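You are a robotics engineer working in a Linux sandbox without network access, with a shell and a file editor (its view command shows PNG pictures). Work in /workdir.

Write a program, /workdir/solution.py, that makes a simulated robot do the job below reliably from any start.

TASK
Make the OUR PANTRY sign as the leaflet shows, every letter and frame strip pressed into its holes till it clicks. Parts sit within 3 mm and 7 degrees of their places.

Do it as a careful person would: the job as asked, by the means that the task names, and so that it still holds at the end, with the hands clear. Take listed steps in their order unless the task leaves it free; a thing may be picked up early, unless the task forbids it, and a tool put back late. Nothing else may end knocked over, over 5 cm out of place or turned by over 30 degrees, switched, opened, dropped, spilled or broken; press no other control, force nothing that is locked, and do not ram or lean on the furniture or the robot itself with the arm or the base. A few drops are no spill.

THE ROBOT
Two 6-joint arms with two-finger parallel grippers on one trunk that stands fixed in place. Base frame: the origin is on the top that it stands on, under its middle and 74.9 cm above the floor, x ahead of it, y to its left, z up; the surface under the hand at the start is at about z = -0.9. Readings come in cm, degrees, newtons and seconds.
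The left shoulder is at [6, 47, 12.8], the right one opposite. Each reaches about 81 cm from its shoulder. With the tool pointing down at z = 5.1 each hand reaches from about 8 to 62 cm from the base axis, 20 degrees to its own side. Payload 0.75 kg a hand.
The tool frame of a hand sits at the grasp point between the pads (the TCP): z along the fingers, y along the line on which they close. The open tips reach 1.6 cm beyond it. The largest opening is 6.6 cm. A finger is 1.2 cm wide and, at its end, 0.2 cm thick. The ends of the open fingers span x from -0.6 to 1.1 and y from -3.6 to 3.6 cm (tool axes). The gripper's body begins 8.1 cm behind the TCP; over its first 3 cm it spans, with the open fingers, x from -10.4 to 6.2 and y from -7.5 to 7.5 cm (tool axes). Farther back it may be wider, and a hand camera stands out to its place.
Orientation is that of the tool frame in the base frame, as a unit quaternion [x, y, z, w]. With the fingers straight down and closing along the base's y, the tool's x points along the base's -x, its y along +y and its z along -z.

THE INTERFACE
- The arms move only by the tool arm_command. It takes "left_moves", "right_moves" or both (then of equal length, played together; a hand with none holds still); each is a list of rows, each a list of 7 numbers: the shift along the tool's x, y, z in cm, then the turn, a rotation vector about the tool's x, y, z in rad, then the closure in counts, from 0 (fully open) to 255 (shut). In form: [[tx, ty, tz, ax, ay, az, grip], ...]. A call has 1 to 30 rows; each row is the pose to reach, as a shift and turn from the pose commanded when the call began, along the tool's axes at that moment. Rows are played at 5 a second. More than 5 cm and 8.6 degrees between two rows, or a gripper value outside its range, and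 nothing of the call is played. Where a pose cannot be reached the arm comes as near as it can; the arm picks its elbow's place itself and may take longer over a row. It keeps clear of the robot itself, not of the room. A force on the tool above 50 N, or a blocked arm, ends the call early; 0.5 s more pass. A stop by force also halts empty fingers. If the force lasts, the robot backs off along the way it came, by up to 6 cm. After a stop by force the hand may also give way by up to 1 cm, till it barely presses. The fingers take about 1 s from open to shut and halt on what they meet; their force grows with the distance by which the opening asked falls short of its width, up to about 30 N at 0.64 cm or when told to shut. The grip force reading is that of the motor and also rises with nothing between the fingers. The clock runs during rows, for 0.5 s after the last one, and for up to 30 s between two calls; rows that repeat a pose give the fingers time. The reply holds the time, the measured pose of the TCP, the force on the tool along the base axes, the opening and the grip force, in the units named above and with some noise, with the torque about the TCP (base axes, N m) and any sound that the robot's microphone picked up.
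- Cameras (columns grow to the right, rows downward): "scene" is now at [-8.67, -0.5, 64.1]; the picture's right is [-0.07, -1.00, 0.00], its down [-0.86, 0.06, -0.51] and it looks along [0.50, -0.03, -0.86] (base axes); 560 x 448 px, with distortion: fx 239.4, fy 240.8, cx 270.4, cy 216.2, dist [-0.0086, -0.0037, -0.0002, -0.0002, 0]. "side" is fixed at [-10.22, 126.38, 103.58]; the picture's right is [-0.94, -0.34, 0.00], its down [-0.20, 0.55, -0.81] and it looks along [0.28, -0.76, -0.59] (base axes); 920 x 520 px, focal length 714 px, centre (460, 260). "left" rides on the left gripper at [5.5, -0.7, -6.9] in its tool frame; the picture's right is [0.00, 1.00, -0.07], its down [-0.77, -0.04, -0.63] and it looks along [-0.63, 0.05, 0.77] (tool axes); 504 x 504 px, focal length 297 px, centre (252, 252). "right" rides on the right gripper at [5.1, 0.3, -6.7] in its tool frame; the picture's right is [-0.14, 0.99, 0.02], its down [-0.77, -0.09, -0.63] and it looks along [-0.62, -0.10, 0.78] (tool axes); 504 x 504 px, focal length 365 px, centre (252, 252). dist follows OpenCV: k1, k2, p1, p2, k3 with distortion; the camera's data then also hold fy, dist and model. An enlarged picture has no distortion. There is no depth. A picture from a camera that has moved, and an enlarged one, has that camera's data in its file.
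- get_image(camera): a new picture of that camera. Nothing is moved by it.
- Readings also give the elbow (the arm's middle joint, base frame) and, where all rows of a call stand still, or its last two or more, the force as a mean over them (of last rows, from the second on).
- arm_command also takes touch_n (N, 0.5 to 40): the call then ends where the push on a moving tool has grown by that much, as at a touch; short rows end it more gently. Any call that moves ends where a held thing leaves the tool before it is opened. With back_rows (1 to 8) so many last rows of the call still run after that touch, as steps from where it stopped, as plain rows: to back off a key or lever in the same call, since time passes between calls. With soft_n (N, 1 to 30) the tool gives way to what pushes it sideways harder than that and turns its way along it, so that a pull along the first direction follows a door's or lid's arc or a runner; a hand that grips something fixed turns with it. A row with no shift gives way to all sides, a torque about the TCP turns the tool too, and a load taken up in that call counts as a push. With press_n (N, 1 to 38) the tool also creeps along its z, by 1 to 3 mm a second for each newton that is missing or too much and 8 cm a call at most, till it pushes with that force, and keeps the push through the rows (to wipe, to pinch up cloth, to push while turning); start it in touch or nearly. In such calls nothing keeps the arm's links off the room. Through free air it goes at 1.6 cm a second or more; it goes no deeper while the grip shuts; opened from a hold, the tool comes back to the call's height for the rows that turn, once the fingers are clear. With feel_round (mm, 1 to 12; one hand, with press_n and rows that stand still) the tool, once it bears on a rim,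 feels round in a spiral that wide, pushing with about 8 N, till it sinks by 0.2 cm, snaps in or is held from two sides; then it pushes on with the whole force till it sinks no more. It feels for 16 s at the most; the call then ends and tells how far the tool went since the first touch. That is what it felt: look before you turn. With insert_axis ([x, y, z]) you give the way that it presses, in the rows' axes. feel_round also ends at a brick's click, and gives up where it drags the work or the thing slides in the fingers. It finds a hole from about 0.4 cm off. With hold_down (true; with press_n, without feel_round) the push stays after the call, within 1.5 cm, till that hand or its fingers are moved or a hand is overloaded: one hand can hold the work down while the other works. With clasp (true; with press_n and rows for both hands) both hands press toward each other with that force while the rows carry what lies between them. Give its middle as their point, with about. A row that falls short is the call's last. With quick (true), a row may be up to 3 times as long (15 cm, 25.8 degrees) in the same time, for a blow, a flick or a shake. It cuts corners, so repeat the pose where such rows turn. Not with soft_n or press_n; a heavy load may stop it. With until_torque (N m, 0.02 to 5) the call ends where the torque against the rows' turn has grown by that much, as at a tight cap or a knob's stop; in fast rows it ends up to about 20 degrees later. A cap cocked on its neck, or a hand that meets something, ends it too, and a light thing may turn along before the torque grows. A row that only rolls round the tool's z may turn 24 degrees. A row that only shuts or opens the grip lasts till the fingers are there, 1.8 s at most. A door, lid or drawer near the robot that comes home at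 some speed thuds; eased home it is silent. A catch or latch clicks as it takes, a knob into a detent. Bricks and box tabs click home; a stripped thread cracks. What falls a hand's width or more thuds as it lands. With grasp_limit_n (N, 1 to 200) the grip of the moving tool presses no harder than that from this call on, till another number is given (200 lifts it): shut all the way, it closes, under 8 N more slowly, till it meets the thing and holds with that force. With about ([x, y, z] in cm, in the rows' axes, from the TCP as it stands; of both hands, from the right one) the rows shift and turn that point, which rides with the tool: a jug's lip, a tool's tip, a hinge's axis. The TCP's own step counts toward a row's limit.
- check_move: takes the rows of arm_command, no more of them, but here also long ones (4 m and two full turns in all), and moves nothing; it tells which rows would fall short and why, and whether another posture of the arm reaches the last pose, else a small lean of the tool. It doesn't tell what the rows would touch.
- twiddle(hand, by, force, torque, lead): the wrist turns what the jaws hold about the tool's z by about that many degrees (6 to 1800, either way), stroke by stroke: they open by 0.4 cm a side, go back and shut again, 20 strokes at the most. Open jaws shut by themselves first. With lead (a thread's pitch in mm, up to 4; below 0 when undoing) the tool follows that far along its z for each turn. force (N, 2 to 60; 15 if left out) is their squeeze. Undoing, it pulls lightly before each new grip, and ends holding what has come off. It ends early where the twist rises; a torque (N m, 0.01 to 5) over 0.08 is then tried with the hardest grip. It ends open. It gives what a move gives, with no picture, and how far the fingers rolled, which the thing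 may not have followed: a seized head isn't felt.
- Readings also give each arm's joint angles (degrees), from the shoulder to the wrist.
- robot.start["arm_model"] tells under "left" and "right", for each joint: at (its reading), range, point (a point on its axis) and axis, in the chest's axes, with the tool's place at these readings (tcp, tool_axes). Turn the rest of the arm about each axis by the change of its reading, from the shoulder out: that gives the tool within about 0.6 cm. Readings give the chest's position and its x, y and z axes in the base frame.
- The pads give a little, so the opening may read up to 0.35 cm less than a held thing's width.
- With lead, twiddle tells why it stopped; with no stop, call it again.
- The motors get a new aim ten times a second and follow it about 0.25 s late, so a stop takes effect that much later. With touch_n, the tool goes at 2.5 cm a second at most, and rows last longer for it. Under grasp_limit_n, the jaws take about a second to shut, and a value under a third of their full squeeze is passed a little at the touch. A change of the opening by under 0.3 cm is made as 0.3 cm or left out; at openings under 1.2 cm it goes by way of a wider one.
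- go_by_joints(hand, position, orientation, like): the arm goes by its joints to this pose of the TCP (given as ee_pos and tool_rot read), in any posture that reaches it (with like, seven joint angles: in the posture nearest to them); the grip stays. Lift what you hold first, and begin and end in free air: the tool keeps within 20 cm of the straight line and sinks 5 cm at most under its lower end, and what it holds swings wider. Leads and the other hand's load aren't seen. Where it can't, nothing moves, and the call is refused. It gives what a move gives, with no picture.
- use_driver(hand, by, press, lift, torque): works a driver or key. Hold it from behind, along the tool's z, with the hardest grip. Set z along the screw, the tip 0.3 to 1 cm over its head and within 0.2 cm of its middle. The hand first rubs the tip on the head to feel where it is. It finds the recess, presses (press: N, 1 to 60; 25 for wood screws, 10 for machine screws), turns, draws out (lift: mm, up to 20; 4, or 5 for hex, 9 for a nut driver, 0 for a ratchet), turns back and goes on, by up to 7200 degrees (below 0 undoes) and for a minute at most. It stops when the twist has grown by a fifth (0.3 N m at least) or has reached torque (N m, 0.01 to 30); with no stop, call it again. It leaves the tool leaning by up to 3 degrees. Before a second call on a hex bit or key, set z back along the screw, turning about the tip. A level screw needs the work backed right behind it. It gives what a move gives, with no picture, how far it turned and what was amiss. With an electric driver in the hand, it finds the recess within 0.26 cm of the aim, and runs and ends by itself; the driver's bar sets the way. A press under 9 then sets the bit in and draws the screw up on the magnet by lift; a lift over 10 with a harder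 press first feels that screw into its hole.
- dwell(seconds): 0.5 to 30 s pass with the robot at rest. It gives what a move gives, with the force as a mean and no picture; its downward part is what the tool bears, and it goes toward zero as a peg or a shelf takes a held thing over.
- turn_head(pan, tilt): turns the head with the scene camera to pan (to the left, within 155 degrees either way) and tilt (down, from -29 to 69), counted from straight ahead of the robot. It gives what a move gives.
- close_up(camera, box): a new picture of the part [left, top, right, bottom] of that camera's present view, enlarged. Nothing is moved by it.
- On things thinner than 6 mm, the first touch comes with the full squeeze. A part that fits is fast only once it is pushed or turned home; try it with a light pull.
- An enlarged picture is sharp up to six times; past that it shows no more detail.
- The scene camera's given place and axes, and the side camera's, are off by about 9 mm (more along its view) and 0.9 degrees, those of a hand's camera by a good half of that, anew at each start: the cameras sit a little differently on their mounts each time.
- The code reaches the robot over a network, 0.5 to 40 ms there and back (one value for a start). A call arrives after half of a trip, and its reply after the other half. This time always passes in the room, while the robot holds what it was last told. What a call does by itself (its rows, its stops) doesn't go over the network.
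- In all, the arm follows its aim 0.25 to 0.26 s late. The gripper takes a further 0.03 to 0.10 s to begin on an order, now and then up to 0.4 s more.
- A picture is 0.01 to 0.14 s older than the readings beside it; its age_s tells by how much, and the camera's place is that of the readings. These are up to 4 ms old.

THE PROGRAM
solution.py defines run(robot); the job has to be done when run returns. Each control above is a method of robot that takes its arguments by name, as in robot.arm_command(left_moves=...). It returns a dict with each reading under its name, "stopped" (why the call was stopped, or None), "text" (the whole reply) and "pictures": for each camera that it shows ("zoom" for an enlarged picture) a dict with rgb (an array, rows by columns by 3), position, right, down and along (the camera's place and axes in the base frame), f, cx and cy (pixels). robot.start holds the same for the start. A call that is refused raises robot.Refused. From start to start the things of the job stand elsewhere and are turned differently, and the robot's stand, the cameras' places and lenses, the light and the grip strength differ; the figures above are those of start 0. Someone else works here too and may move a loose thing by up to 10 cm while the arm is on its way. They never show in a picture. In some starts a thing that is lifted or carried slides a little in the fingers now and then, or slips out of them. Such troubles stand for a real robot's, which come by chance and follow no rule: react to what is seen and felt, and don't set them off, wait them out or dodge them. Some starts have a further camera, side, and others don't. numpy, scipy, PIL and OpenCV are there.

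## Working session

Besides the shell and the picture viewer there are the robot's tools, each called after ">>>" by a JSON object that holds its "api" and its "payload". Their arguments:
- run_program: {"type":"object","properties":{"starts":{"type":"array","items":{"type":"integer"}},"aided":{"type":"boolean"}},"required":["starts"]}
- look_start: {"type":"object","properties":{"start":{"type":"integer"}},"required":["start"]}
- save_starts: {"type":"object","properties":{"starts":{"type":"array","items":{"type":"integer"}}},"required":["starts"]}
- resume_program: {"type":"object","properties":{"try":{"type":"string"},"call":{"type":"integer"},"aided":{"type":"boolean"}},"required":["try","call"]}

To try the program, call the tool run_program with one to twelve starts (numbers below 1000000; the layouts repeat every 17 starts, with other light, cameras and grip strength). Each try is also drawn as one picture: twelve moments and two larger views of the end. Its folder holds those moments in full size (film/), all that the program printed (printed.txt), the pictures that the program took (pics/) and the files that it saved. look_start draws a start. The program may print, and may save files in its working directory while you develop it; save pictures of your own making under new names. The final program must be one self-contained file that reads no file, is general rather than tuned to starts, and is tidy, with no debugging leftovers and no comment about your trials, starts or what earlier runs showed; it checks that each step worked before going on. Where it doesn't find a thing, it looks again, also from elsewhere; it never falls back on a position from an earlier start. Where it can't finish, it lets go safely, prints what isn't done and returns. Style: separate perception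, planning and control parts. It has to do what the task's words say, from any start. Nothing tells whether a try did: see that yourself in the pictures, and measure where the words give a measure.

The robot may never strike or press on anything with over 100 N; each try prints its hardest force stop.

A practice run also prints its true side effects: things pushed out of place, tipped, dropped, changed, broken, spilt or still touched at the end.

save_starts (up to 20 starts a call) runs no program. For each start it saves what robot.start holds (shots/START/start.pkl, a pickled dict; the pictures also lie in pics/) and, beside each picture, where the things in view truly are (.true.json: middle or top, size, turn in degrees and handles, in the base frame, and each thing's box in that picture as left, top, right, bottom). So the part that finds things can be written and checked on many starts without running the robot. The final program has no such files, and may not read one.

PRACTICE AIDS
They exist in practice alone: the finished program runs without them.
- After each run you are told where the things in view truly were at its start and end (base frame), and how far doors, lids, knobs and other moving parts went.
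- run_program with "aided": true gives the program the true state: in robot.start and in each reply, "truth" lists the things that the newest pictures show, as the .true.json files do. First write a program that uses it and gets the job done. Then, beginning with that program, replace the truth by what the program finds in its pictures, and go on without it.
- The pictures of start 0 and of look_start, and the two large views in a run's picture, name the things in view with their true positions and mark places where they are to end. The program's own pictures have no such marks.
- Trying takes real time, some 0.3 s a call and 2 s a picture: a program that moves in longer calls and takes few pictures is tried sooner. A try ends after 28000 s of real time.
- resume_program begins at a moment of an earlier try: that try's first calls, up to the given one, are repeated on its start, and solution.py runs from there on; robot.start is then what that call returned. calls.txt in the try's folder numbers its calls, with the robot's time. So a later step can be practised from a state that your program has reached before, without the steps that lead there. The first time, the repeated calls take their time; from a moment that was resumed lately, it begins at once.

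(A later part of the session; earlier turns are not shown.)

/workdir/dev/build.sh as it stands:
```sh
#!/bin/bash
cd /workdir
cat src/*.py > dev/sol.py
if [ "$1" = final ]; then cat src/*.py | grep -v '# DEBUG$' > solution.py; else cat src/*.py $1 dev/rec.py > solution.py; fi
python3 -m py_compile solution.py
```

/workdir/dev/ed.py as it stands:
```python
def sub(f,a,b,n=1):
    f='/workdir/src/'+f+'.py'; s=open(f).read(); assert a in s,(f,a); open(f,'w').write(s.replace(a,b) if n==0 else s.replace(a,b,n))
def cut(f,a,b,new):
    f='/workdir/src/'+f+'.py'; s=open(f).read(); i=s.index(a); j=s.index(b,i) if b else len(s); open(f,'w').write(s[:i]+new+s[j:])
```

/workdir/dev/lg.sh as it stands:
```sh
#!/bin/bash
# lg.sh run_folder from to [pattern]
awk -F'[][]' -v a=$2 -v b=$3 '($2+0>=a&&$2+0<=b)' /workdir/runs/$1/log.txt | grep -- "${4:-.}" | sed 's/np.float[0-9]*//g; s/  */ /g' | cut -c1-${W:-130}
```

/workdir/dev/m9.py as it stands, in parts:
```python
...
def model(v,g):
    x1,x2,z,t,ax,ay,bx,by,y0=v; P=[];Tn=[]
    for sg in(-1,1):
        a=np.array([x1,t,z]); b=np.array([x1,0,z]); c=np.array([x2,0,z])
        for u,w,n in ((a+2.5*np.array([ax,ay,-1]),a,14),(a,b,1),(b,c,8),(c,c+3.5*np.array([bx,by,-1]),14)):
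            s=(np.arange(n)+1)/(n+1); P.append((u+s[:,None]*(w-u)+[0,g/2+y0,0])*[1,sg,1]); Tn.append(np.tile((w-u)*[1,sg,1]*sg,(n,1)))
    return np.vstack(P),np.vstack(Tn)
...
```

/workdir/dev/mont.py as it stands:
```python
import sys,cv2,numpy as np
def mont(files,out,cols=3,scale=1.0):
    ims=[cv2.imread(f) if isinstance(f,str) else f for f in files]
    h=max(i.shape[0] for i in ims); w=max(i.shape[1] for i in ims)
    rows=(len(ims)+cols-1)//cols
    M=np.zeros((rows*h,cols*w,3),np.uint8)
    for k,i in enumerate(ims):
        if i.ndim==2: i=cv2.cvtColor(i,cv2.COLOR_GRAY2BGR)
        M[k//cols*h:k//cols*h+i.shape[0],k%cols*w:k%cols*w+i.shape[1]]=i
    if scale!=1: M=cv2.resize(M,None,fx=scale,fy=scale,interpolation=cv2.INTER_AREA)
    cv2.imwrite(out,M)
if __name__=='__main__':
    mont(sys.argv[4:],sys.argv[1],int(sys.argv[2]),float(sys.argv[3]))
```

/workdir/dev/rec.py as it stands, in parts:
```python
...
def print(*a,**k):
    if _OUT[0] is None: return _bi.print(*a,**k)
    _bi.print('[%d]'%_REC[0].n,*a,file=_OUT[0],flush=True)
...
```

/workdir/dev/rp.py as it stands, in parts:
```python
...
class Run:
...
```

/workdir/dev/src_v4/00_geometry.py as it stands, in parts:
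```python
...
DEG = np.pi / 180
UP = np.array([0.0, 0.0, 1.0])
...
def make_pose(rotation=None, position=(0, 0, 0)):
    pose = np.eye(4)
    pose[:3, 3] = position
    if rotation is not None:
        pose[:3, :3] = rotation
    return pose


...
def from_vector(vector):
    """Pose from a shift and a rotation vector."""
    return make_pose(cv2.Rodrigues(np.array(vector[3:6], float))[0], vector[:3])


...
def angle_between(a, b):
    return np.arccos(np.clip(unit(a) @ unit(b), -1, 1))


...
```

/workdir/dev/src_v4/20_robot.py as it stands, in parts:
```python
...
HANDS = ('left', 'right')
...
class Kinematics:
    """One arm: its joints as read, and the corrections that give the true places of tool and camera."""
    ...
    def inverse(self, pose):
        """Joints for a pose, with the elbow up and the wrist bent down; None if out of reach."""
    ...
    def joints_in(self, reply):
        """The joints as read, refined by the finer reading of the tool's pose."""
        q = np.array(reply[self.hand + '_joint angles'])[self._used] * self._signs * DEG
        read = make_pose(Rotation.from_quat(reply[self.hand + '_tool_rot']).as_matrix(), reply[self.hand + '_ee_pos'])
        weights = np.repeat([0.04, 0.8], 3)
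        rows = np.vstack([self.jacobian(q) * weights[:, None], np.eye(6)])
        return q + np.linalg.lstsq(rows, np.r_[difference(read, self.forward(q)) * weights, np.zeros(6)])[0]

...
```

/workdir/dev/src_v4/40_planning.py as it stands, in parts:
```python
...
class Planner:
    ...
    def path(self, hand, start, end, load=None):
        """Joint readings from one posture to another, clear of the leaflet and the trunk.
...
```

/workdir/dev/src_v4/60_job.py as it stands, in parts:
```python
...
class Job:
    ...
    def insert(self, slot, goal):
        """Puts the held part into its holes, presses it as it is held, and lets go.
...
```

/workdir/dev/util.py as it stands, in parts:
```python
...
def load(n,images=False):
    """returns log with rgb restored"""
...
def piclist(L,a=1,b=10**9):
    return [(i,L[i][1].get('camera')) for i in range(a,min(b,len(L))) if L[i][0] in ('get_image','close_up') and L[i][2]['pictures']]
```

```bash
cd /workdir && W=200 dev/lg.sh 018_start66 0 66 | head -40; cat src/50_control.py
```

```text
[7] leaflet 0.7666666666666667 [55.33 6.48 0.04] -2.0855233327422704
[47] CAL [32.5 7.18 0.23] -5.564121456000561 36.10625571095901 0.9767631351642695 [9, 9]
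[48] leaflet 1.0 [56.18 6.17 -0.47] -2.404135678181717
[48] ===== ('U', 0.02, 3.61, 0) 80.0
[49] sign 1.0 [ 0.01 -0.01 -0. -0. -0. -0. ]
[51] stock P[40. 41.4]0.91 R[32.6 34.3]0.84 A[33.4 28.3]0.87 R[49.2 36.6]0.89 O[41. 35.5]0.92 N[48.5 42.7]0.94 T[41.7 29.5]0.94 U[31.8 40.3]0.96 Y[50. 30.6]0.98 s[ 27.8 -12.5]0.97 s[ 27. -27.3]1.00 l[
[51] route insert left 0.4 4.384331050616451 [ 0. 0. -1.]
[53] hover 0.83 [ 0.1 0.14 0.01 -0.01 -0. 0.12] False
[55] home 0.25 [ 1.55 -0.3 -0.12 1.56 -0.29 -0.1 ]
[56] home 0.15 [ 1.35 -0.32 -0.28 1.35 -0.32 -0.25]
[57] home 0.1 [ 1.15 -0.32 -0.33 1.16 -0.32 -0.31]
[58] home 0.05 [ 1.12 -0.19 -0.32 1.14 -0.19 -0.28]
[59] home 0 [ 1.13 -0.22 -0.27 1.14 -0.22 -0.25]
[60] home 0 [ 1.06 -0.23 -0.12 1.07 -0.23 -0.13]
[66] grasp [ 0.88 -0.23 -0.1 ] [ 0.9 -0.2 -0.07] 0.6 -0.134331050616451 [ 4.28 -1.35 -0.4 ]
# ======================================================================================
# Control
# ======================================================================================

ROW_TIME = 0.2


class Link:
    """The robot, with its latest readings and a count of the clicks heard."""

    def __init__(self, robot):
        self.robot, self.readings, self.clicks = robot, robot.start, 0

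    def call(self, name, **arguments):
        try:
            reply = getattr(self.robot, name)(**arguments)
        except self.robot.Refused as refusal:
            raise Setback(f'{name} was refused: {refusal}') from refusal
        heard = ' '.join(line for line in reply['text'].splitlines() if line.startswith('heard'))
        self.clicks += heard.count('snap') + heard.count('click')
        if 'left_ee_pos' in reply:
            self.readings = reply
            extra = [l for l in reply['text'].split('\n') if not l.startswith(('t:', 'left_', 'right_', 'chest', 'head ', 'left joints allow', 'right joints allow', 'stops so far'))]  # DEBUG
            if extra or reply['stopped']: print('   !!', extra, reply['stopped'])  # DEBUG
        return reply


class Lag:
    """Learns how far each soft joint comes to rest from its command, by its load and its heading."""

    SAG = np.array([0, 1.3, 0.45, 0.35, 0.35, 0]) * DEG
    FRICTION = np.array([0.11, 0.7, 0.42, 0.17, 0.18, 0.2]) * DEG
    SCATTER = np.array([0.08, 0.13, 0.14, 0.12, 0.13, 0.12]) * DEG

    def __init__(self):
        self.weights = np.column_stack([self.SAG, -self.FRICTION, np.zeros((6, 2))])
        spread = np.column_stack([self.SAG * 0.5, np.outer(self.FRICTION, [0.4, 0.3, 0.3])])
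        self.covariance = np.array([np.diag(row ** 2) for row in spread])

    @staticmethod
    def _features(load, heading):
        return np.column_stack([load, heading, heading * abs(load), np.ones(6)])

    def expected(self, load, heading):
        return (self.weights * self._features(load, heading)).sum(axis=1)

    def learn(self, load, heading, miss, travel):
        features = self._features(load, heading)
        for joint in np.flatnonzero(heading):
            covariance, row = self.covariance[joint], features[joint]
            covariance += np.diag([0, 1, 0, 1]) * (self.FRICTION[joint] * (0.04 + min(travel / 200, 0.1))) ** 2
            gain = covariance @ row / (row @ covariance @ row + self.SCATTER[joint] ** 2)
            self.weights[joint] += gain * np.clip(miss[joint], -DEG, DEG)
            covariance -= np.outer(gain, row @ covariance)


class Arm:
    """Moves one arm along paths of joint readings, making up for its sag and friction."""

    DEAD_BAND = np.array([0.06, 0.1, 0.08, 0.12, 0.12, 0.15]) * DEG  # a joint nearer its aim is left alone
    GIVE = np.array([0.15, 0.15, 0.2, 0.6, 0.6, 0.6]) * DEG / 100  # for each N cm

    def __init__(self, link, kinematics):
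        self.link, self.kinematics, self.hand = link, kinematics, kinematics.hand
        self.lag, self.opening = Lag(), FULL_GAP
        self._lose_track()

    @property
    def q(self):
        return self.kinematics.joints_in(self.link.readings)

    @property
    def pose(self):
        return self.kinematics.tool_pose(self.q)

    @property
    def gap(self):
        return self.link.readings[self.hand + '_finger_gap']

    @property
    def force(self):
        readings = self.link.readings
        return np.array(readings.get(self.hand + '_mean force', readings[self.hand + '_force']))

    def joints_for(self, pose):
        q = self.kinematics.joints_for(pose, 2 * DEG)
        if q is None:
            raise Setback(f'a pose is out of reach of the {self.hand} hand')
        return q

    def _lose_track(self):
        self.aim, self.tracked = self.q, False
        self.command = self.kinematics.forward(self.aim)

    def jump(self, q):
        """Goes through free air by the robot's own planner, which also fixes the commanded pose."""
        pose = self.kinematics.forward(q - self.lag.expected(self.kinematics.load(q), np.zeros(6)))
        reply = self.link.call('go_by_joints', hand=self.hand, position=pose[:3, 3].tolist(),
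                               orientation=Rotation.from_matrix(pose[:3, :3]).as_quat().tolist())
        self.command, self.aim, self.tracked = pose, q, True
        self._check(reply)

    def _check(self, reply):
        if reply['stopped'] or 'out of reach' in reply['text']:
            self._lose_track()
            raise Setback(f'the {self.hand} arm stopped: {reply["stopped"] or "out of reach"}')

    def _play(self, targets):
        """Plays commanded poses, one a row."""
        grip = float(np.clip(255 * (1 - self.opening / FULL_GAP), 0, 255))
        poses = []
        for pose in targets:
            last = poses[-1] if poses else self.command
            step = difference(pose, last)
            count = int(max(norm(step[:3]) / 4.5, norm(step[3:]) / (7.5 * DEG))) + 1
            poses += [nudged(last, step * (k + 1) / count) for k in range(count)]
        while poses:
            steps = [to_vector(inv(self.command) @ pose) for pose in poses[:30]]
            steps = list(itertools.takewhile(lambda step: norm(step[3:]) < 2.6, steps))
            reply = self.link.call('arm_command', **{self.hand + '_moves': [[*step.tolist(), grip] for step in steps]})
            self.command, poses = poses[len(steps) - 1], poses[len(steps):]
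            self._check(reply)

    def follow(self, path, free=True, push=0.0, rest=1):
        """Follows joint readings row by row; push is added to the commands. In free air it learns its lag."""
        load, reached, heading, commands = self.kinematics.load, self.q, np.zeros(6), []
        travel = 40 * abs(path[-1] - reached)[:5].max()
        for q in path:
            heading = np.where(abs(q - reached) > self.DEAD_BAND, np.sign(q - reached), heading)
            reached = np.where((q - reached) * heading > 0, q, reached)
            commands.append(self.kinematics.forward(q + push - self.lag.expected(load(q), heading)))
        self.aim = path[-1]
        self._play(commands + commands[-1:] * rest)
        if free:
            self.lag.learn(load(self.aim), heading, self.q - self.aim, travel)

    @staticmethod
    def _eased(rows):
        """Shares of a way that takes so many rows at full speed, with a gentle start and end."""
        count = int(np.ceil(rows + min(2 * rows, 1.9)))
        speeds = np.minimum(np.minimum(np.arange(1, count + 1) / 2, np.arange(count, 0, -1) ** 1.5 / 5), 1)
        return np.cumsum(speeds) / speeds.sum()

    def travel(self, way, speed):
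        """Runs through a list of joint readings at an even pace."""
        poses = [self.kinematics.forward(q) for q in way]
        steps = [difference(*pair) for pair in zip(poses[1:], poses)]
        marks = np.cumsum([0] + [max(norm(step[:3]) / speed, norm(step[3:]) / 0.62, 1e-3) for step in steps])
        times = self._eased(marks[-1] / ROW_TIME) * marks[-1]
        self.follow(np.column_stack([np.interp(times, marks, angles) for angles in np.transpose(way)]))

    def glide(self, pose, speed=8.0, **options):
        """Takes the tool to a true pose along a straight line."""
        start = self.kinematics.tool_pose(self.aim)
        step = difference(pose, start)
        rows = max(norm(step[:3]), norm(step[3:]) * 20, 1e-3) / speed / ROW_TIME
        self.follow([self.joints_for(nudged(start, share * step)) for share in self._eased(rows)], **options)

    def shift(self, step):
        self.glide(shifted(self.kinematics.tool_pose(self.aim), step), speed=5, free=False)

    def miss(self, pose, points):
        """How far points that ride with the tool are from where they would be with the tool at the pose."""
        return transform(self.pose, points) - transform(pose, points)

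    def home_in(self, pose, points, tolerance, axis=UP):
        """Comes to a pose along an axis in free air, and corrects till the points are on their line."""
        self.glide(shifted(pose, axis * 0.6))
        for back in (0.25, 0.15, 0.1, 0.05, 0, 0):
            self.glide(shifted(pose, axis * back), speed=3)
            print('   home', back, self.miss(pose, points).ravel())  # DEBUG
            if norm(np.cross(self.miss(pose, points), axis), axis=1).max() < tolerance:
                break

    def set_opening(self, opening):
        self.opening = min(opening, FULL_GAP)
        self._play([self.command] * 2)

    def press(self, point, limit, slide):
        """Presses straight down on a point, harder and harder till a click, and tells whether one came.
        It gives up at the limit of force, or when the tool has sunk by the slide."""
        start, clicks = self.pose, self.link.clicks
        q = self.joints_for(shifted(start, -0.2 * UP))
        force = 7.0
        while self.link.clicks == clicks and force < 1.5 * limit:
            self.follow([q], free=False, push=-force * self.GIVE * self.kinematics.jacobian(q, point)[2], rest=2)
            print('   press', force, difference(self.pose, start)[:3], self.force)  # DEBUG
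            if norm(self.force) > limit - 2 or start[2, 3] - self.pose[2, 3] > slide:
                break
            force += np.clip((limit - norm(self.force)) / 2, 3, 7)
        self.follow([self.q], free=False)
        return self.link.clicks > clicks


def slide_between(arm, goal, load):
    """Lowers a strip that only just fits between two others: one end first, up against its neighbour."""
    ends = transform(load.pose, load.shape.corners)
    height = load.shape.height

    def tool(along, up, pitch):
        return goal @ make_pose(rot_y(pitch * DEG), (along, 0, up)) @ inv(load.pose)

    arm.home_in(tool(-0.4, height + 0.6, 3.2), ends, 0.2)
    for step in ((-0.4, height + 0.05, 3.2), (0.1, height, 3.2), (0.2, height - 0.15, 2), (0.15, height - 0.5, 0)):
        arm.glide(tool(*step), speed=2, free=False)
        print('   slide', step, to_vector(inv(goal) @ arm.pose @ load.pose) * [1, 1, 1, 57, 57, 57], arm.force)  # DEBUG
    arm.glide(tool(0, load.shape.peg_length + 0.2, 0), speed=2, free=False)


def feel_for_holes(arm, goal, load, height, radius):
    """Circles a held part round its goal and twists it to and fro, while its pegs bear lightly on the sign."""
    lever = norm(np.diff(load.shape.pegs, axis=0))
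    path = []
    for angle in np.linspace(0, 4 * np.pi, 21)[1:]:
        reach = radius * min(angle / 2, 1, (4 * np.pi - angle) / 2)
        step = make_pose(rot_z(reach / lever * np.sin(1.5 * angle)), at_height(reach * rot_z(angle)[:, 0], height))
        path.append(arm.joints_for(goal @ step @ inv(load.pose)))
    for stretch in np.array_split(path, 4):
        arm.follow(stretch, free=False, rest=0)
        yield


def lower_pegs(arm, goal, load):
    """Lowers a held part onto its goal, and tells whether its pegs went into their holes."""
    shape, seat, clicks = load.shape, goal @ inv(load.pose), arm.link.clicks
    tips = transform(load.pose, shape.peg_tips)

    def left():
        return arm.miss(seat, tips)[:, 2].mean() * (arm.link.clicks == clicks)

    def descend(heights):
        for height in heights:
            arm.glide(shifted(seat, UP * height), speed=3, free=False)
            print('   down', height, arm.miss(seat, tips).ravel(), arm.force)  # DEBUG
            if left() > height + (0.42 if left() < shape.peg_length + 0.15 else 1.1):
                break
        return left() < 0.36

    if shape.kind == 'short strip':
        slide_between(arm, goal, load)
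    else:
        arm.home_in(shifted(seat, UP * (shape.peg_length + 0.2)), tips, 0.09)
    if descend((0.7, 0.45, 0.2, -0.1)):
        return True
    for radius in (0.25, 0.5):
        if left() < shape.peg_length + 0.6:
            for _ in feel_for_holes(arm, goal, load, 0.1, radius):
                print('   feel', radius, arm.miss(seat, tips).ravel(), arm.force)  # DEBUG
                if left() < 0.42:
                    break
            if descend([-0.1]):
                return True
    return False
```

```bash
cd /workdir && cat src/20_robot.py | sed -n 1,160p; cat dev/util.py
```

```text
# ======================================================================================
# The robot's model
# ======================================================================================

HANDS = ('left', 'right')
FULL_GAP = 6.6
FINGER_END = np.array([0.37, 0.0, 1.6])  # middle of the shut fingers' end, in the tool frame
# The head's post with its foot, and the arms' stands: both ends and the radius of each.
TRUNK = [((0, 0, 0), (0, 0, 7), 4.8), ((0, 0, 7), (-10, 0, 58), 3.0),
         ((6, 47, 0), (6, 47, 12), 10.0), ((6, -47, 0), (6, -47, 12), 10.0)]


def on_robot_plate(points):
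    """Whether points lie on the plates under the arms' stands or under the head's post."""
    x, y = points[..., 0], abs(points[..., 1])
    return (x < 18) & (y > 34) & (y < 60) | (x < 8) & (y < 8)


def other_hand(hand):
    return HANDS[hand == HANDS[0]]


def finger_section(back):
    """Corners (x, y outward from the pad, z) of a finger, so far back from its end:
    outer near, inner near, inner far and outer far, as the hand's camera sees them."""
    near, far = 0.87 + 0.193 * back, -0.13 - 0.358 * back
    inner, outer = 0.098 * back - 0.015, 0.14 + 0.461 * back
    return at_height([(near, outer), (near, inner), (far, inner), (far, outer)], FINGER_END[2] - back)


def on_fingers(points, gap):
    """Points of one finger, placed on both fingers in the tool frame."""
    return [(points + (0, gap / 2, 0)) * (1, side, 1) for side in (-1, 1)]


def hand_balls(tool, gap=FULL_GAP):
    """Balls (x, y, z, radius) round the rail, the camera, the housing, the wrist and the roots of the fingers."""
    balls = [(x, y, -9.6, 1.9) for x in (-1.7, 1.7) for y in (-5.9, -3, 0, 3, 5.9)]
    balls += [(6.3, 0, -7.8, 2.2), (-7.9, 0, -10.6, 3.1), (-4.5, 0, -12, 2.0)]
    balls += [(0, 0, -13, 3.8), (0, 0, -17, 3.8), (0, 0, -21.6, 4.2)]
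    balls += [(x, side * (gap / 2 + y), z, radius) for side in (-1, 1)
              for x, y, z, radius in ((-0.3, 1.9, -6, 2.3), (0, 1.1, -2.7, 1.6))]
    balls = np.array(balls)
    return np.column_stack([transform(tool, balls[:, :3]), balls[:, 3]])


def ball_gap(balls, others):
    """The least gap between two sets of balls."""
    centres = norm(balls[..., :, None, :3] - others[..., None, :, :3], axis=-1)
    return (centres - balls[..., :, None, 3] - others[..., None, :, 3]).min(axis=(-1, -2))


class Kinematics:
    """One arm: its joints as read, and the corrections that give the true places of tool and camera."""

    def __init__(self, start, hand):
        model = start['arm_model'][hand]
        self.hand, self.side = hand, 1 if hand == 'left' else -1
        self._used = [k for k, (low, high) in enumerate(model['range']) if high > low]
        points = np.array(model['point'])[self._used] + start['chest position']
        axes = np.array(model['axis'])[self._used]
        tool = make_pose(np.transpose(model['tool_axes']), start[hand + '_ee_pos'])
        self.shoulder, elbow, wrist = points[1], points[2], points[4]
        self.lengths = norm(np.diff([self.shoulder, elbow, wrist, tool[:3, 3]], axis=0), axis=1)
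        self._signs = np.sign([axes[0, 2], 1, 1, axes[3] @ (wrist - elbow), 1, axes[5] @ tool[:3, 2]])
        self._crank = angle_between(elbow - self.shoulder, UP) - model['at'][self._used[1]] * DEG
        self.limits = np.sort(np.array(model['range'])[self._used] * self._signs[:, None] * DEG, axis=1)
        self.stated_mount = from_vector(to_vector(inv(tool) @ stated_pose(start['pictures'][hand])))
        self.set_errors(np.zeros(len(ARM_ERROR_SPREAD)))

    def set_errors(self, errors):
        self.offsets, self.give = errors[:6], errors[6:10]
        self.mount = self.stated_mount @ from_vector(errors[10:16])
        self.stand = shifted(from_vector(np.r_[errors[16:], 0]), self.shoulder) @ make_pose(position=-self.shoulder)

    def chain(self, q):
        """Places of shoulder, elbow, wrist and TCP, the joints' axes and the tool's rotation."""
        base = rot_z(q[0])
        elbow = self.shoulder + base @ rot_y(q[1] + self._crank)[:, 2] * self.lengths[0]
        forearm = base @ rot_y(q[1] + q[2]) @ rot_z(q[3])
        wrist = elbow + forearm[:, 2] * self.lengths[1]
        tool = forearm @ rot_y(q[4]) @ rot_z(q[5])
        places = np.array([self.shoulder, elbow, wrist, wrist + tool[:, 2] * self.lengths[2]])
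        return places, np.array([UP, base[:, 1], base[:, 1], forearm[:, 2], forearm[:, 1], tool[:, 2]]), tool

    def forward(self, q):
        places, _, rotation = self.chain(q)
        return make_pose(rotation, places[3])

    def jacobian(self, q, point=None):
        places, axes, _ = self.chain(q)
        point = places[3] if point is None else point
        return np.vstack([np.cross(axes, point - places[[0, 0, 1, 2, 2, 2]]).T, axes.T])

    def balls(self, q, gap=FULL_GAP):
        """Balls round the hand and the forearm."""
        (_, elbow, wrist, point), _, rotation = self.chain(q + self._error(q))
        forearm = np.column_stack([transform(self.stand, np.linspace(wrist, elbow, 8)[1:]), np.full(7, 4.8)])
        return np.vstack([hand_balls(self.stand @ make_pose(rotation, point), gap), forearm])

    def inverse(self, pose):
        """Joints for a pose, with the elbow up and the wrist bent down; None if out of reach."""
        upper, lower, tool = self.lengths
        wrist = pose[:3, 3] - tool * pose[:3, 2] - self.shoulder
        cosine = (wrist @ wrist - upper ** 2 - lower ** 2) / (2 * upper * lower)
        if abs(cosine) >= 1:
            return None
        bend, turn = np.arccos(cosine), np.arctan2(wrist[1], wrist[0])
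        lift = np.arccos(wrist[2] / norm(wrist)) - np.arctan2(lower * np.sin(bend), upper + lower * cosine)
        rest = (rot_z(turn) @ rot_y(lift + bend)).T @ pose[:3, :3]
        return np.array([turn, lift - self._crank, bend + self._crank, np.arctan2(rest[1, 2], rest[0, 2]),
                         np.arccos(np.clip(rest[2, 2], -1, 1)), np.arctan2(rest[2, 1], -rest[2, 0])])

    def joints_in(self, reply):
        """The joints as read, refined by the finer reading of the tool's pose."""
        q = np.array(reply[self.hand + '_joint angles'])[self._used] * self._signs * DEG
        read = make_pose(Rotation.from_quat(reply[self.hand + '_tool_rot']).as_matrix(), reply[self.hand + '_ee_pos'])
        weights = np.repeat([0.04, 0.8], 3)
        rows = np.vstack([self.jacobian(q) * weights[:, None], np.eye(6)])
        return q + np.linalg.lstsq(rows, np.r_[difference(read, self.forward(q)) * weights, np.zeros(6)])[0]

    def load(self, q):
        """The share of its greatest gravity load that each joint bears."""
        (shoulder, elbow, wrist, _), axes, tool = self.chain(q)
        hand = tool[:, 2]
        forearm = 0.85 * unit(wrist - elbow) + 0.15 * hand
        arm = 0.65 * unit(elbow - shoulder) + 0.35 * forearm
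        levers = np.array([UP, arm, forearm, hand, hand, UP])
        return levers[:, 0] * axes[:, 1] - levers[:, 1] * axes[:, 0]

    def _error(self, q):
        return self.offsets + np.r_[0, self.give, 0] * self.load(q)

    def tool_pose(self, q):
        """Where the tool truly is when the joints read q."""
        return self.stand @ self.forward(q + self._error(q))

    def joints_for(self, pose, margin=5 * DEG):
        """The readings at which the tool truly has this pose; None unless it is within reach by the margin."""
        true = self.inverse(inv(self.stand) @ pose)
        if true is None:
            return None
        q = true - self._error(true - self._error(true))
        inside = np.all(q > self.limits[:, 0] + margin) and np.all(q < self.limits[:, 1] - margin)
        return q if inside and q[2] - self._crank > 4 * margin and q[4] > 3 * margin else None


def stated_pose(picture):
    """A camera's pose as its picture gives it: x to the right, y down, z along the view."""
    left, _, right = np.linalg.svd(np.column_stack([picture['right'], picture['down'], picture['along']]))
    return make_pose(left @ right, picture['position'])


ARM_ERROR_SPREAD = np.concatenate([
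    np.radians([1, 1, 1, 2, 2, 5]),  # the joints' zeros
    np.radians([0.7] * 4),  # the give of four joints under load
    [0.4, 0.4, 0.8], np.radians([0.5] * 3),  # the shift and turn of the camera on its bracket
    [0.1] * 3, np.radians([0.5] * 2)])  # the shift and tilt of the arm's stand


import pickle,glob,cv2,numpy as np,sys,os
np.set_printoptions(precision=3,suppress=True,linewidth=200)
def rundir(n):
    n=str(n)
    if '_' in n:
        a,b=n.split('_'); return '/workdir/runs/%03d_start%s'%(int(a),b.replace('start',''))
    return glob.glob('/workdir/runs/%03d_*'%int(n))[0]
def load(n,images=False):
    """returns log with rgb restored"""
    d=rundir(n); L=pickle.load(open(d+'/log.pkl','rb'))
    files=sorted(glob.glob(d+'/pics/*.png'),key=lambda f:int(os.path.basename(f).split('_')[0]))
    first=[f for f in files if os.path.basename(f).startswith('000_')]; files=[f for f in files if f not in first]
    need=sum(len(r['pictures']) for _,_,r in L[1:]); files=files[len(files)-need:] if len(files)>=need else files+['']*(need-len(files))
    k=0
    for i,(name,kw,r) in enumerate(L):
        for c,p in r['pictures'].items():
            if i==0: f=d+'/pics/000_%s.png'%c
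            else: f=files[k]; k+=1
            p['file']=f; p['call']=i; p['camera']=kw.get('camera',c)
            if images and os.path.exists(f): p['rgb']=cv2.imread(f)[:,:,::-1].copy()
    return L
def pic(L,i):
    p=list(L[i][2]['pictures'].values())[0]
    if 'rgb' not in p: p['rgb']=cv2.imread(p['file'])[:,:,::-1].copy()
    return p
def piclist(L,a=1,b=10**9):
    return [(i,L[i][1].get('camera')) for i in range(a,min(b,len(L))) if L[i][0] in ('get_image','close_up') and L[i][2]['pictures']]
```

```bash
cd /workdir/dev && cat > q1.py <<'EOF'
from rp import *
np.set_printoptions(precision=2,suppress=True,linewidth=220)
R=Run(sys.argv[1]); h=sys.argv[2]; a,b=int(sys.argv[3]),int(sys.argv[4]); k=R.kin[h]; cmd=None
for i,(name,kw,r) in enumerate(R.L):
    if name=='go_by_joints' and kw['hand']==h and 'refused' not in r: cmd=make_pose(Rotation.from_quat(kw['orientation']).as_matrix(),kw['position']); n=0
    elif name=='arm_command' and h+'_moves' in kw: cmd=cmd@from_vector(np.array(kw[h+'_moves'][-1][:6])); n=len(kw[h+'_moves'])
    else: continue
    if a<=i<=b:
        q=k.joints_in(r); print(i,n,r['t'],q/DEG,(q-k.inverse(cmd))/DEG,r[h+'_force'])
EOF
python3 q1.py 18_66 left 0 80
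```

```text
1 0 1.8 [ 28.44 -27.48 119.3    0.28  92.32  28.37] [-0.38  8.48 -7.19  0.28  3.41 -0.45] [3.5, 2.5, 2.1]
8 20 13.5 [ -41.52   33.77   53.69  -15.96   95.77 -157.72] [-0.01  7.08 -9.29 -0.04  3.66 -0.32] [-8.0, 6.4, -1.4]
10 16 17.4 [ -82.18    9.87   91.19   25.27   79.04 -127.17] [ 0.41  8.39 -8.34 -0.64  3.64  0.22] [1.0, -6.8, -0.1]
12 8 19.6 [-77.68  42.91  36.08  15.28 117.23 -95.15] [-0.08  7.07 -9.86  0.42  3.43  0.33] [-2.5, 12.1, -3.3]
14 10 22.2 [-70.28 -10.81 130.19   6.23  42.39 -68.11] [-0.11  8.02 -6.72 -0.2   2.87 -0.02] [1.7, -5.0, 0.7]
16 10 24.9 [-55.7  -21.11 125.64  -4.83  83.67  -7.24] [-0.17  8.37 -5.82  0.32  2.41 -0.18] [-0.3, -0.9, -4.0]
18 8 27.1 [-53.75  11.96  91.39   3.4   82.23  23.77] [-0.1   6.65 -7.   -0.05  3.48 -0.04] [-3.2, 5.2, -1.4]
20 8 29.4 [-35.89  -8.15 121.4  -28.67  61.31  43.25] [-0.41  8.26 -7.3   0.91  3.19 -0.6 ] [5.2, -3.1, 1.7]
22 18 33.6 [-43.14  37.82  40.71 -10.52 113.72 118.16] [-0.21  7.06 -9.53  0.09  3.32 -0.61] [-9.0, 8.1, -4.3]
24 12 36.6 [-60.34  32.62  50.29  22.24  90.45 151.25] [  0.21   8.97 -10.5   -0.34   3.95   0.28] [6.0, -11.2, 2.0]
26 21 41.5 [-21.89 -25.45 122.03   7.04  85.7   45.03] [ 0.05  8.29 -7.13  0.05  2.71  0.17] [3.7, -2.0, 1.8]
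27 12 44.4 [ 28.73 -30.15 123.2   -0.22  90.27  28.78] [-0.29  7.44 -5.93  0.09  2.68 -0.09] [-2.4, -1.9, -2.3]
52 10 117.1 [-13.12 -10.1  135.6   -1.76  58.69 -21.61] [-0.09  7.67 -5.62  0.18  2.39 -0.04] [-2.8, 1.2, 0.6]
54 5 118.7 [-12.39  -8.01 136.31  -1.89  54.15 -20.93] [ 0.05  7.7  -6.74 -0.1   2.79  0.38] [0.9, 0.4, 3.1]
55 3 119.8 [-12.49  -7.96 137.22  -1.77  52.89 -21.1 ] [ 0.2   7.75 -6.72 -0.13  2.56  0.27] [1.6, 0.4, 1.9]
56 2 120.7 [-12.7   -7.96 137.61  -1.67  52.67 -21.5 ] [ 0.03  8.19 -6.8   0.12  2.68 -0.02] [2.6, -0.4, 1.3]
57 2 121.7 [-12.63  -8.14 137.98  -1.93  52.58 -21.18] [-0.01  8.76 -6.78 -0.14  2.81  0.3 ] [5.0, -1.9, -1.2]
58 2 122.6 [-12.61  -8.37 138.22  -1.57  52.38 -21.32] [ 0.01  8.94 -6.84  0.05  2.82  0.15] [5.1, -1.0, -0.4]
59 2 123.5 [-12.6   -8.64 138.45  -1.69  52.06 -21.33] [ 0.03  9.   -6.89  0.26  2.68  0.16] [4.6, -1.1, -0.5]
60 2 124.5 [-12.6   -9.18 138.78  -1.75  51.87 -21.31] [ 0.12  8.81 -6.77  0.06  2.52  0.17] [5.4, -1.7, -0.7]
61 5 126.0 [-12.66  -6.27 139.76  -1.76  49.5  -21.41] [ 0.08  7.77 -6.96  0.06  2.85  0.06] [1.6, 0.0, 2.4]
62 3 127.1 [-12.67  -6.   140.34  -1.86  48.45 -21.21] [-0.03  7.53 -6.64 -0.03  2.58  0.26] [0.9, 0.0, 1.7]
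63 2 128.1 [-12.67  -7.   140.39  -1.85  48.08 -21.22] [-0.03  8.86 -6.7  -0.02  2.54  0.26] [4.1, -0.1, -1.4]
64 2 129.0 [-12.67  -7.12 140.46  -1.85  48.08 -21.22] [-0.03  8.74 -6.62 -0.02  2.13  0.26] [4.9, -1.8, -1.6]
65 2 129.9 [-12.67  -7.12 140.46  -1.85  48.08 -21.22] [-0.03  8.74 -6.62 -0.02  2.13  0.26] [5.1, -1.0, -1.0]
66 2 131.8 [-12.69  -7.19 140.48  -1.66  48.07 -21.72] [-0.05  8.67 -6.61  0.17  2.12 -0.24] [5.1, -1.1, 0.9]
67 7 133.7 [-12.58 -11.95 136.44  -1.81  56.64 -21.34] [-0.12  8.87 -5.89 -0.01  2.21  0.11] [0.0, 0.0, -4.4]
68 14 137.0 [ -50.91   14.72   97.24   -2.01   68.1  -136.06] [-0.04  6.92 -7.19 -0.08  3.26  0.14] [-3.5, 5.6, -1.2]
71 5 138.7 [ -52.4    16.81   96.06   -0.22   67.47 -138.63] [ 0.23  6.8  -7.06 -0.35  3.66  0.23] [-2.9, 5.4, -0.3]
72 3 139.8 [ -52.51   16.79   96.37    0.01   66.96 -138.92] [ 0.16  8.29 -8.14 -0.18  3.87 -0.02] [2.6, -4.3, -0.4]
73 2 140.7 [ -52.54   16.69   96.72    0.02   66.76 -138.93] [ 0.14  8.43 -8.26 -0.    3.99 -0.07] [4.6, -6.3, -0.8]
74 2 141.7 [ -52.57   16.56   97.21    0.01   66.36 -138.94] [-0.    8.39 -8.11 -0.02  3.81 -0.07] [4.7, -5.6, -1.4]
75 2 142.6 [ -52.57   16.58   97.82   -0.09   65.74 -138.93] [-0.    7.44 -7.8  -0.12  3.37 -0.05] [1.2, -2.6, -0.1]
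76 2 143.5 [ -52.59   16.6    98.06    0.31   65.72 -139.09] [-0.02  7.41 -7.83  0.1   3.47 -0.22] [3.8, -3.1, 0.6]
77 2 144.5 [ -52.57   16.59   98.39    0.18   65.52 -139.12] [-0.    7.41 -7.72  0.34  3.32 -0.27] [3.2, -4.0, 0.7]
78 3 145.6 [ -52.58   17.17   98.7    -0.01   65.14 -138.82] [-0.01  6.72 -7.85 -0.01  3.52 -0.05] [0.7, -0.5, 2.6]
79 3 146.7 [ -52.57   16.94   98.99   -0.01   64.51 -138.85] [ 0.    8.19 -7.73 -0.01  3.28  0.01] [5.1, -6.6, -0.9]
80 3 147.9 [ -52.58   17.46   99.09   -0.01   64.32 -138.82] [-0.01  6.57 -7.79 -0.02  3.47  0.05] [0.1, -0.9, 1.7]
```

```bash
cd /workdir/dev && python3 - <<'EOF'
from util import *
L=load('18_66')
for i in (1,2):
    print(L[i][0],L[i][1]); print(L[i][2]['text'])
print(L[0][2]['text'][:600])
EOF
python3 q1.py 18_65 left 0 8;  python3 q1.py 18_66 right 0 30; python3 q1.py 17_49 left 0 8
```

```text
go_by_joints {'hand': 'left', 'position': [26.092263581705332, 58.05076571886935, 22.276409048223982], 'orientation': [0.0, 0.999987565228147, 0.0024040454652894177, 0.00436920524617995]}
t: 1.8
left_ee_pos: [26.19, 58.04, 22.02]
left_tool_rot: [-0.001, 1.0, -0.001, -0.007]
left_force: [3.5, 2.5, 2.1]
left_moment: [0.0, 0.14, 0.03]
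left_finger_gap: 6.59
left_finger_force: 0.1
left_joint angles: [-28.4, -23.9, 0.0, 115.2, -0.3, 89.5, -28.4]
left_elbow: [0.1, 43.8, 42.6]
right_ee_pos: [28.84, -0.13, 20.58]
right_tool_rot: [-0.003, 1.0, -0.007, -0.004]
right_force: [-5.1, -9.5, -4.6]
right_moment: [0.11, -0.04, 0.01]
right_finger_gap: 6.59
right_finger_force: 0.1
right_joint angles: [64.0, 39.4, 0.0, 34.5, 0.1, 107.0, 63.7]
right_elbow: [16.4, -25.7, 32.2]
chest position: [-0.01, -0.01, 12.8]
chest axes: [[1.0, 0.0, 0.0], [0.0, 1.0, 0.0], [0.0, 0.0, 1.0]]
head pan, tilt: [-3.2, 62.7]
go_by_joints {'hand': 'right', 'position': [26.092298393673868, -58.05069262101328, 22.27627379186241], 'orientation': [1.3877960250764418e-17, 0.9999875743303162, -0.0023998123791512133, 0.004369449108900433]}
t: 4.3
left_ee_pos: [26.2, 58.02, 22.02]
left_tool_rot: [-0.001, 1.0, -0.002, -0.006]
left_force: [4.1, 1.5, 2.8]
left_moment: [-0.04, 0.14, 0.02]
left_finger_gap: 6.59
left_finger_force: 0.1
left_joint angles: [-28.4, -23.9, 0.0, 115.2, -0.2, 89.5, -28.4]
left_elbow: [0.1, 43.8, 42.6]
right_ee_pos: [26.2, -58.01, 21.93]
right_tool_rot: [0.0, 1.0, 0.003, -0.004]
right_force: [4.2, -1.9, 2.7]
right_moment: [0.07, 0.12, -0.02]
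right_finger_gap: 6.59
right_finger_force: 0.0
right_joint angles: [-28.7, -23.9, 0.0, 115.4, 0.1, 89.2, -28.7]
right_elbow: [0.11, -43.81, 42.59]
chest position: [-0.01, -0.01, 12.8]
chest axes: [[1.0, -0.0001, 0.0], [0.0001, 1.0, 0.0], [0.0, 0.0, 1.0]]
head pan, tilt: [-3.2, 62.7]
t: 0.0
left_ee_pos: [29.51, 35.58, 29.48]
left_tool_rot: [0.0, 1.0, 0.004, -0.006]
left_force: [1.3, -0.9, -0.1]
left_moment: [0.01, 0.04, 0.04]
left_finger_gap: 6.59
left_finger_force: 0.0
left_joint angles: [26.0, -16.7, 0.0, 94.8, 0.0, 102.8, 25.9]
left_elbow: [3.39, 48.31, 43.19]
right_ee_pos: [28.85, -0.04, 20.22]
right_tool_rot: [-0.003, 1.0, -0.007, -0.004]
right_force: [1.1, 2.1, 0.6]
right_moment: [-0.05, 0.04, -0.01]
right_finger_gap: 6.59
right_finger_force: 0.0
right_joint angles: [64.0, 39.5, 0.0, 35.0, 0.1, 106.5, 63.7]
right_elbow: [16.4, -25.7, 32.2]
chest position: [-0.01, -0.
1 0 2.3 [ 28.6  -24.32 115.56   0.11  88.98  28.7 ] [-0.26  0.64  0.14  0.11  0.01 -0.15] [3.1, 1.7, 2.1]
8 20 13.3 [ -74.41   27.89   78.89   -5.69   53.42 -135.71] [ 0.24  0.19  1.37  0.01 -0.57  0.26] [-1.8, 6.8, 0.3]
2 0 4.3 [-28.68 -23.96 115.38   0.11  89.2  -28.69] [ 0.1   0.99 -0.08  0.11  0.28  0.08] [4.2, -1.9, 2.7]
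28 21 50.0 [ 56.79  15.35  82.69 -13.29  78.38 -84.19] [-0.1   0.16  1.15  0.11 -0.21  0.26] [-3.3, -5.2, -1.8]
29 9 52.4 [  62.98   44.81   38.11  -15.04   86.82 -128.38] [-0.08  0.58  0.69  0.04 -0.05  0.22] [-5.1, -9.7, -2.1]
1 0 1.6 [ 28.5  -24.12 115.31   0.17  89.3   28.5 ] [-0.31  0.85 -0.19  0.17  0.39 -0.31] [4.0, 1.9, 2.7]
8 18 11.1 [ -47.49   24.07   78.68  -23.28   66.6  -138.92] [ 0.05  0.37  0.97  0.13 -0.32  0.23] [-4.8, 6.2, -1.8]
```

```bash
cd /workdir/dev && python3 - <<'EOF'
from rp import *
import glob
for n in ('18_66','18_65'):
    s=load(n)[0][2]
    for h in HANDS[:1]:
        m=s['arm_model'][h]; print(n,h,m, s[h+'_ee_pos'])
for d in sorted(glob.glob('/workdir/runs/01[6-8]*')):
    s=pickle.load(open(d+'/log.pkl','rb'))[0][2]
    print(d[-11:],*[ '%s %s %.2f |'%(k.shoulder.round(2),k.lengths.round(2),k._crank/DEG) for k in (Kinematics(s,h) for h in HANDS)])
EOF
```

```text
18_66 left {'at': [25.96, -16.74, 0.0, 94.8, -0.04, 102.8, 25.91], 'range': [[-175.0, 175.0], [-104.0, 70.0], [0.0, 0.0], [2.0, 178.0], [-175.0, 175.0], [-105.0, 126.0], [-175.0, 175.0]], 'point': [[6.0, 47.0, -4.8], [6.0, 47.0, 0.0], [6.0, 47.0, 0.0], [3.36, 48.29, 30.45], [20.95, 39.72, 34.58], [29.75, 35.44, 36.65], [29.61, 35.51, 26.18]], 'axis': [[0.0, 0.0, -1.0], [0.4378, 0.8991, 0.0], [0.0, 0.0, 0.0], [0.4378, 0.8991, 0.0], [-0.8796, 0.4283, -0.2068], [0.4377, 0.8991, 0.0007], [0.0132, -0.0073, 0.9999]], 'slides': [False, False, False, False, False, False, False], 'tcp': [29.49, 35.58, 16.68], 'tool_axes': [[-0.9999, -0.0001, 0.0124], [0.0, 1.0, 0.0073], [-0.0124, 0.0073, -0.9999]]} [29.51, 35.58, 29.48]
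18_65 left {'at': [48.94, -3.55, 0.0, 77.01, -0.02, 107.35, 48.82], 'range': [[-175.0, 175.0], [-104.0, 70.0], [0.0, 0.0], [2.0, 178.0], [-175.0, 175.0], [-105.0, 126.0], [-175.0, 175.0]], 'point': [[6.0, 47.0, -4.8], [6.0, 47.0, 0.0], [6.0, 47.0, 0.0], [8.68, 43.92, 30.31], [21.28, 29.46, 36.01], [27.58, 22.24, 38.86], [27.48, 22.35, 28.38]], 'axis': [[0.0, 0.0, -1.0], [0.754, 0.6569, 0.0], [0.0, 0.0, 0.0], [0.754, 0.6569, 0.0], [-0.6297, 0.7228, -0.2847], [0.7539, 0.657, 0.0003], [0.0091, -0.0109, 0.9999]], 'slides': [False, False, False, False, False, False, False], 'tcp': [27.4, 22.45, 18.88], 'tool_axes': [[-1.0, 0.001, 0.0083], [0.0011, 0.9999, 0.0109], [-0.0083, 0.0109, -0.9999]]} [27.4, 22.44, 31.67]
016_start17 [ 6.01 47.   12.8 ] [30.59 30.   19.99] 11.23 | [  6.01 -47.    12.8 ] [30.59 30.   19.96] 11.23 |
016_start18 [ 6.01 46.99 12.81] [30.58 30.   19.97] 11.23 | [  6.01 -47.01  12.81] [30.59 29.99 19.99] 11.22 |
016_start19 [ 6.   47.   12.81] [30.58 30.   19.98] 11.23 | [  6.   -47.    12.81] [30.59 30.   19.99] 11.23 |
016_start21 [ 5.99 47.02 12.79] [30.59 29.99 19.96] 11.23 | [  5.99 -46.98  12.79] [30.59 30.   19.96] 11.24 |
016_start22 [ 6.01 47.02 12.82] [30.59 29.99 20.  ] 11.24 | [  6.01 -46.98  12.82] [30.59 30.   20.01] 11.23 |
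016_start23 [ 6.   47.   12.81] [30.58 30.   19.98] 11.23 | [  6.   -47.    12.81] [30.58 30.   19.96] 11.22 |
016_start24 [ 6.   47.   12.81] [30.59 30.   19.99] 11.23 | [  6.   -47.    12.81] [30.59 30.   19.97] 11.22 |
016_start26 [ 6.   47.02 12.8 ] [30.58 30.01 19.98] 11.22 | [  6.   -46.98  12.8 ] [30.59 29.99 19.98] 11.22 |
016_start27 [ 5.98 46.99 12.81] [30.59 30.   20.  ] 11.23 | [  5.98 -47.01  12.81] [30.59 30.   20.01] 11.23 |
016_start28 [ 6.01 47.   12.81] [30.59 30.   19.99] 11.23 | [  6.01 -47.    12.81] [30.59 30.   19.99] 11.22 |
016_start29 [ 6.01 46.98 12.79] [30.59 30.   19.97] 11.23 | [  6.01 -47.02  12.79] [30.59 30.   19.96] 11.23 |
016_start33 [ 6.   46.99 12.8 ] [30.59 30.   19.97] 11.23 | [  6.   -47.01  12.8 ] [30.59 30.   19.97] 11.23 |
017_start37 [ 6.01 47.02 12.81] [30.59 30.   19.96] 11.24 | [  6.01 -46.98  12.81] [30.59 30.   19.99] 11.22 |
017_start42 [ 6.   47.   12.78] [30.59 30.   19.96] 11.23 | [  6.   -47.    12.78] [30.58 30.   19.95] 11.23 |
017_start46 [ 6.  47.  12.8] [30.59 29.99 19.98] 11.23 | [  6.  -47.   12.8] [30.59 30.   19.98] 11.22 |
017_start47 [ 5.99 47.   12.78] [30.59 30.   19.96] 11.23 | [  5.99 -47.    12.78] [30.59 30.   19.94] 11.22 |
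017_start48 [ 5.99 47.   12.8 ] [30.59 30.   19.97] 11.23 | [  5.99 -47.    12.8 ] [30.59 30.   19.98] 11.22 |
017_start49 [ 6.   47.   12.79] [30.59 30.   19.95] 11.23 | [  6.   -47.    12.79] [30.58 30.   19.95] 11.22 |
018_start52 [ 5.99 47.   12.8 ] [30.59 30.   19.94] 11.23 | [  5.99 -47.    12.8 ] [30.58 30.   19.96] 11.22 |
018_start54 [ 5.99 47.   12.8 ] [30.59 30.01 19.98] 11.22 | [  5.99 -47.    12.8 ] [30.59 30.   19.96] 11.22 |
018_start57 [ 5.99 46.99 12.8 ] [30.58 30.01 19.97] 11.21 | [  5.99 -47.01  12.8 ] [30.59 30.   19.96] 11.23 |
018_start59 [ 6.  47.  12.8] [30.59 30.   19.97] 11.23 | [  6.  -47.   12.8] [30.59 30.   19.97] 11.23 |
018_start60 [ 6.01 47.   12.81] [30.59 30.   20.01] 11.22 | [  6.01 -47.    12.81] [30.59 30.   19.99] 11.22 |
018_start61 [ 6.   47.01 12.8 ] [30.59 29.99 19.98] 11.23 | [  6.   -46.99  12.8 ] [30.59 30.   19.98] 11.22 |
018_start62 [ 5.99 47.   12.81] [30.59 30.   19.97] 11.22 | [  5.99 -47.    12.81] [30.59 30.   20.  ] 11.22 |
018_start63 [ 5.98 47.01 12.81] [30.59 30.   19.98] 11.21 | [  5.98 -46.99  12.81] [30.58 30.   19.99] 11.23 |
018_start64 [ 6.02 46.99 12.8 ] [30.59 30.   19.97] 11.23 | [  6.02 -47.01  12.8 ] [30.59 30.   19.97] 11.22 |
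018_start65 [ 6.   46.98 12.78] [30.58 30.01 19.97] 11.22 | [  6.   -47.02  12.78] [30.58 30.01 19.94] 11.22 |
018_start66 [ 5.99 46.99 12.8 ] [30.59 30.   19.97] 22.25 | [  5.99 -47.01  12.8 ] [30.59 30.   19.97] 11.22 |
018_start67 [ 5.98 47.   12.81] [30.59 30.   19.99] 11.23 | [  5.98 -47.    12.81] [30.59 30.   19.99] 11.22 |
```

```bash
cd /workdir && cat > /tmp/e.py <<'EOF'
import sys; sys.path.insert(0,'/workdir/dev')
from ed import *
sub('20_robot','''        self._crank = angle_between(elbow - self.shoulder, UP) - model['at'][self._used[1]] * DEG
''','''        upper_arm = elbow - self.shoulder
        self._crank = np.arctan2(np.cross(axes[1], UP) @ upper_arm, upper_arm[2]) - model['at'][self._used[1]] * DEG
''')
EOF
python3 /tmp/e.py && dev/build.sh && cd dev && python3 q1.py 18_66 left 0 8; python3 q1.py 18_66 right 0 3; cd ..; W=220 dev/lg.sh 018_start64 345 400; python3 - <<'EOF'
import sys; sys.path.insert(0,'/workdir/dev')
from util import *
L=load('18_64'); print(piclist(L,355,395))
EOF
grep -h '!!' runs/018*/log.txt | grep -v "\['heard: snap'\] None" | cut -c1-200
```

```text
1 0 1.8 [ 28.43 -23.9  115.17   0.29  89.49  28.37] [-0.39  1.04 -0.29  0.29  0.58 -0.45] [3.5, 2.5, 2.1]
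8 20 13.5 [ -41.46   38.13   52.7   -15.78   92.1  -157.33] [ 0.05  0.42  0.74  0.15 -0.    0.06] [-8.0, 6.4, -1.4]
2 0 4.3 [-28.68 -23.96 115.38   0.11  89.2  -28.69] [ 0.1   0.99 -0.08  0.11  0.28  0.08] [4.2, -1.9, 2.7]
[348] pegs [[1.0, 0.79, 0.25], [0.03, 0.99, 0.61], [-1.0, 0.79, 0.06], [-0.03, 0.99, 0.08]]
[348] sides short strip 0.99 [ 22.07 -15.79 0.64] [-0. 1. 0.] 2 [ 21.47 -15.46 2.01]
[348] route hand over right 12.3 1.706350844128054 [ 0.26 -0.97 0. ]
[350] hover 0.78 [-0. 0.01 0.01 -0. -0.01 0.01] False
[352] home 0.25 [ 0.01 -0.01 0.12 0.01 -0.01 0.11]
[356] grasp [ 0.05 -0.08 0.05] [ 0.03 -0.07 0.02] 0.6 -0.10635084412805385 [2.15 2.1 1.08]
[363] offered 0.46 [-0.04 0.57 0.26 23.84 -0.09 0.13]
[365] home 0.25 [ 0.27 -0.05 0.02 0.27 -0.04 0.02]
[368] grasp [ 0.09 -0.02 0.01] [ 0.15 0.05 -0.15] 0.8 0.28324369410839645 [ 7.65 -7.25 -1.01]
[372] !! ['the left wrist leant on something, up to 4 N'] None
[372] Setback: the fingers did not get the short strip
[375] ===== ('short strip', -16, 0, 90) 572.0
[383] offered 0.68 [-0. 0. -0.07 -0.34 -0.12 0.25]
[385] home 0.25 [-0.09 0.14 0.25 -0.09 0.14 0.24]
[390] grasp [-0. 0.05 -0.03] [-0.11 0.09 -0.13] 0.8 -0.11675630589160368 [-0.48 -0.58 1.44]
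[398] sign 0.94 [ 0.02 0. -0. -0. 0. -0. ] 0.95 [ 0.01 0.03 0.02 0.01 0.03 -0.02]
[398] load 0.93 [ 0.09 0.01 -0.04 -0.47 0.07 -0.23]
[400] home 0.25 [-0. -0.01 0.17 0. 0. 0.18 -0. 0. 0.18 -0. -0.01 0.17 -0. -0.01 0.17 -0. 0. 0.18 -0. 0. 0.18 -0. -0.01 0.17 -0. -0.01 0.17 0. 0. 0.18]
[(362, 'left'), (363, 'right'), (382, 'left'), (383, 'right')]
[372]    !! ['the left wrist leant on something, up to 4 N'] None
```

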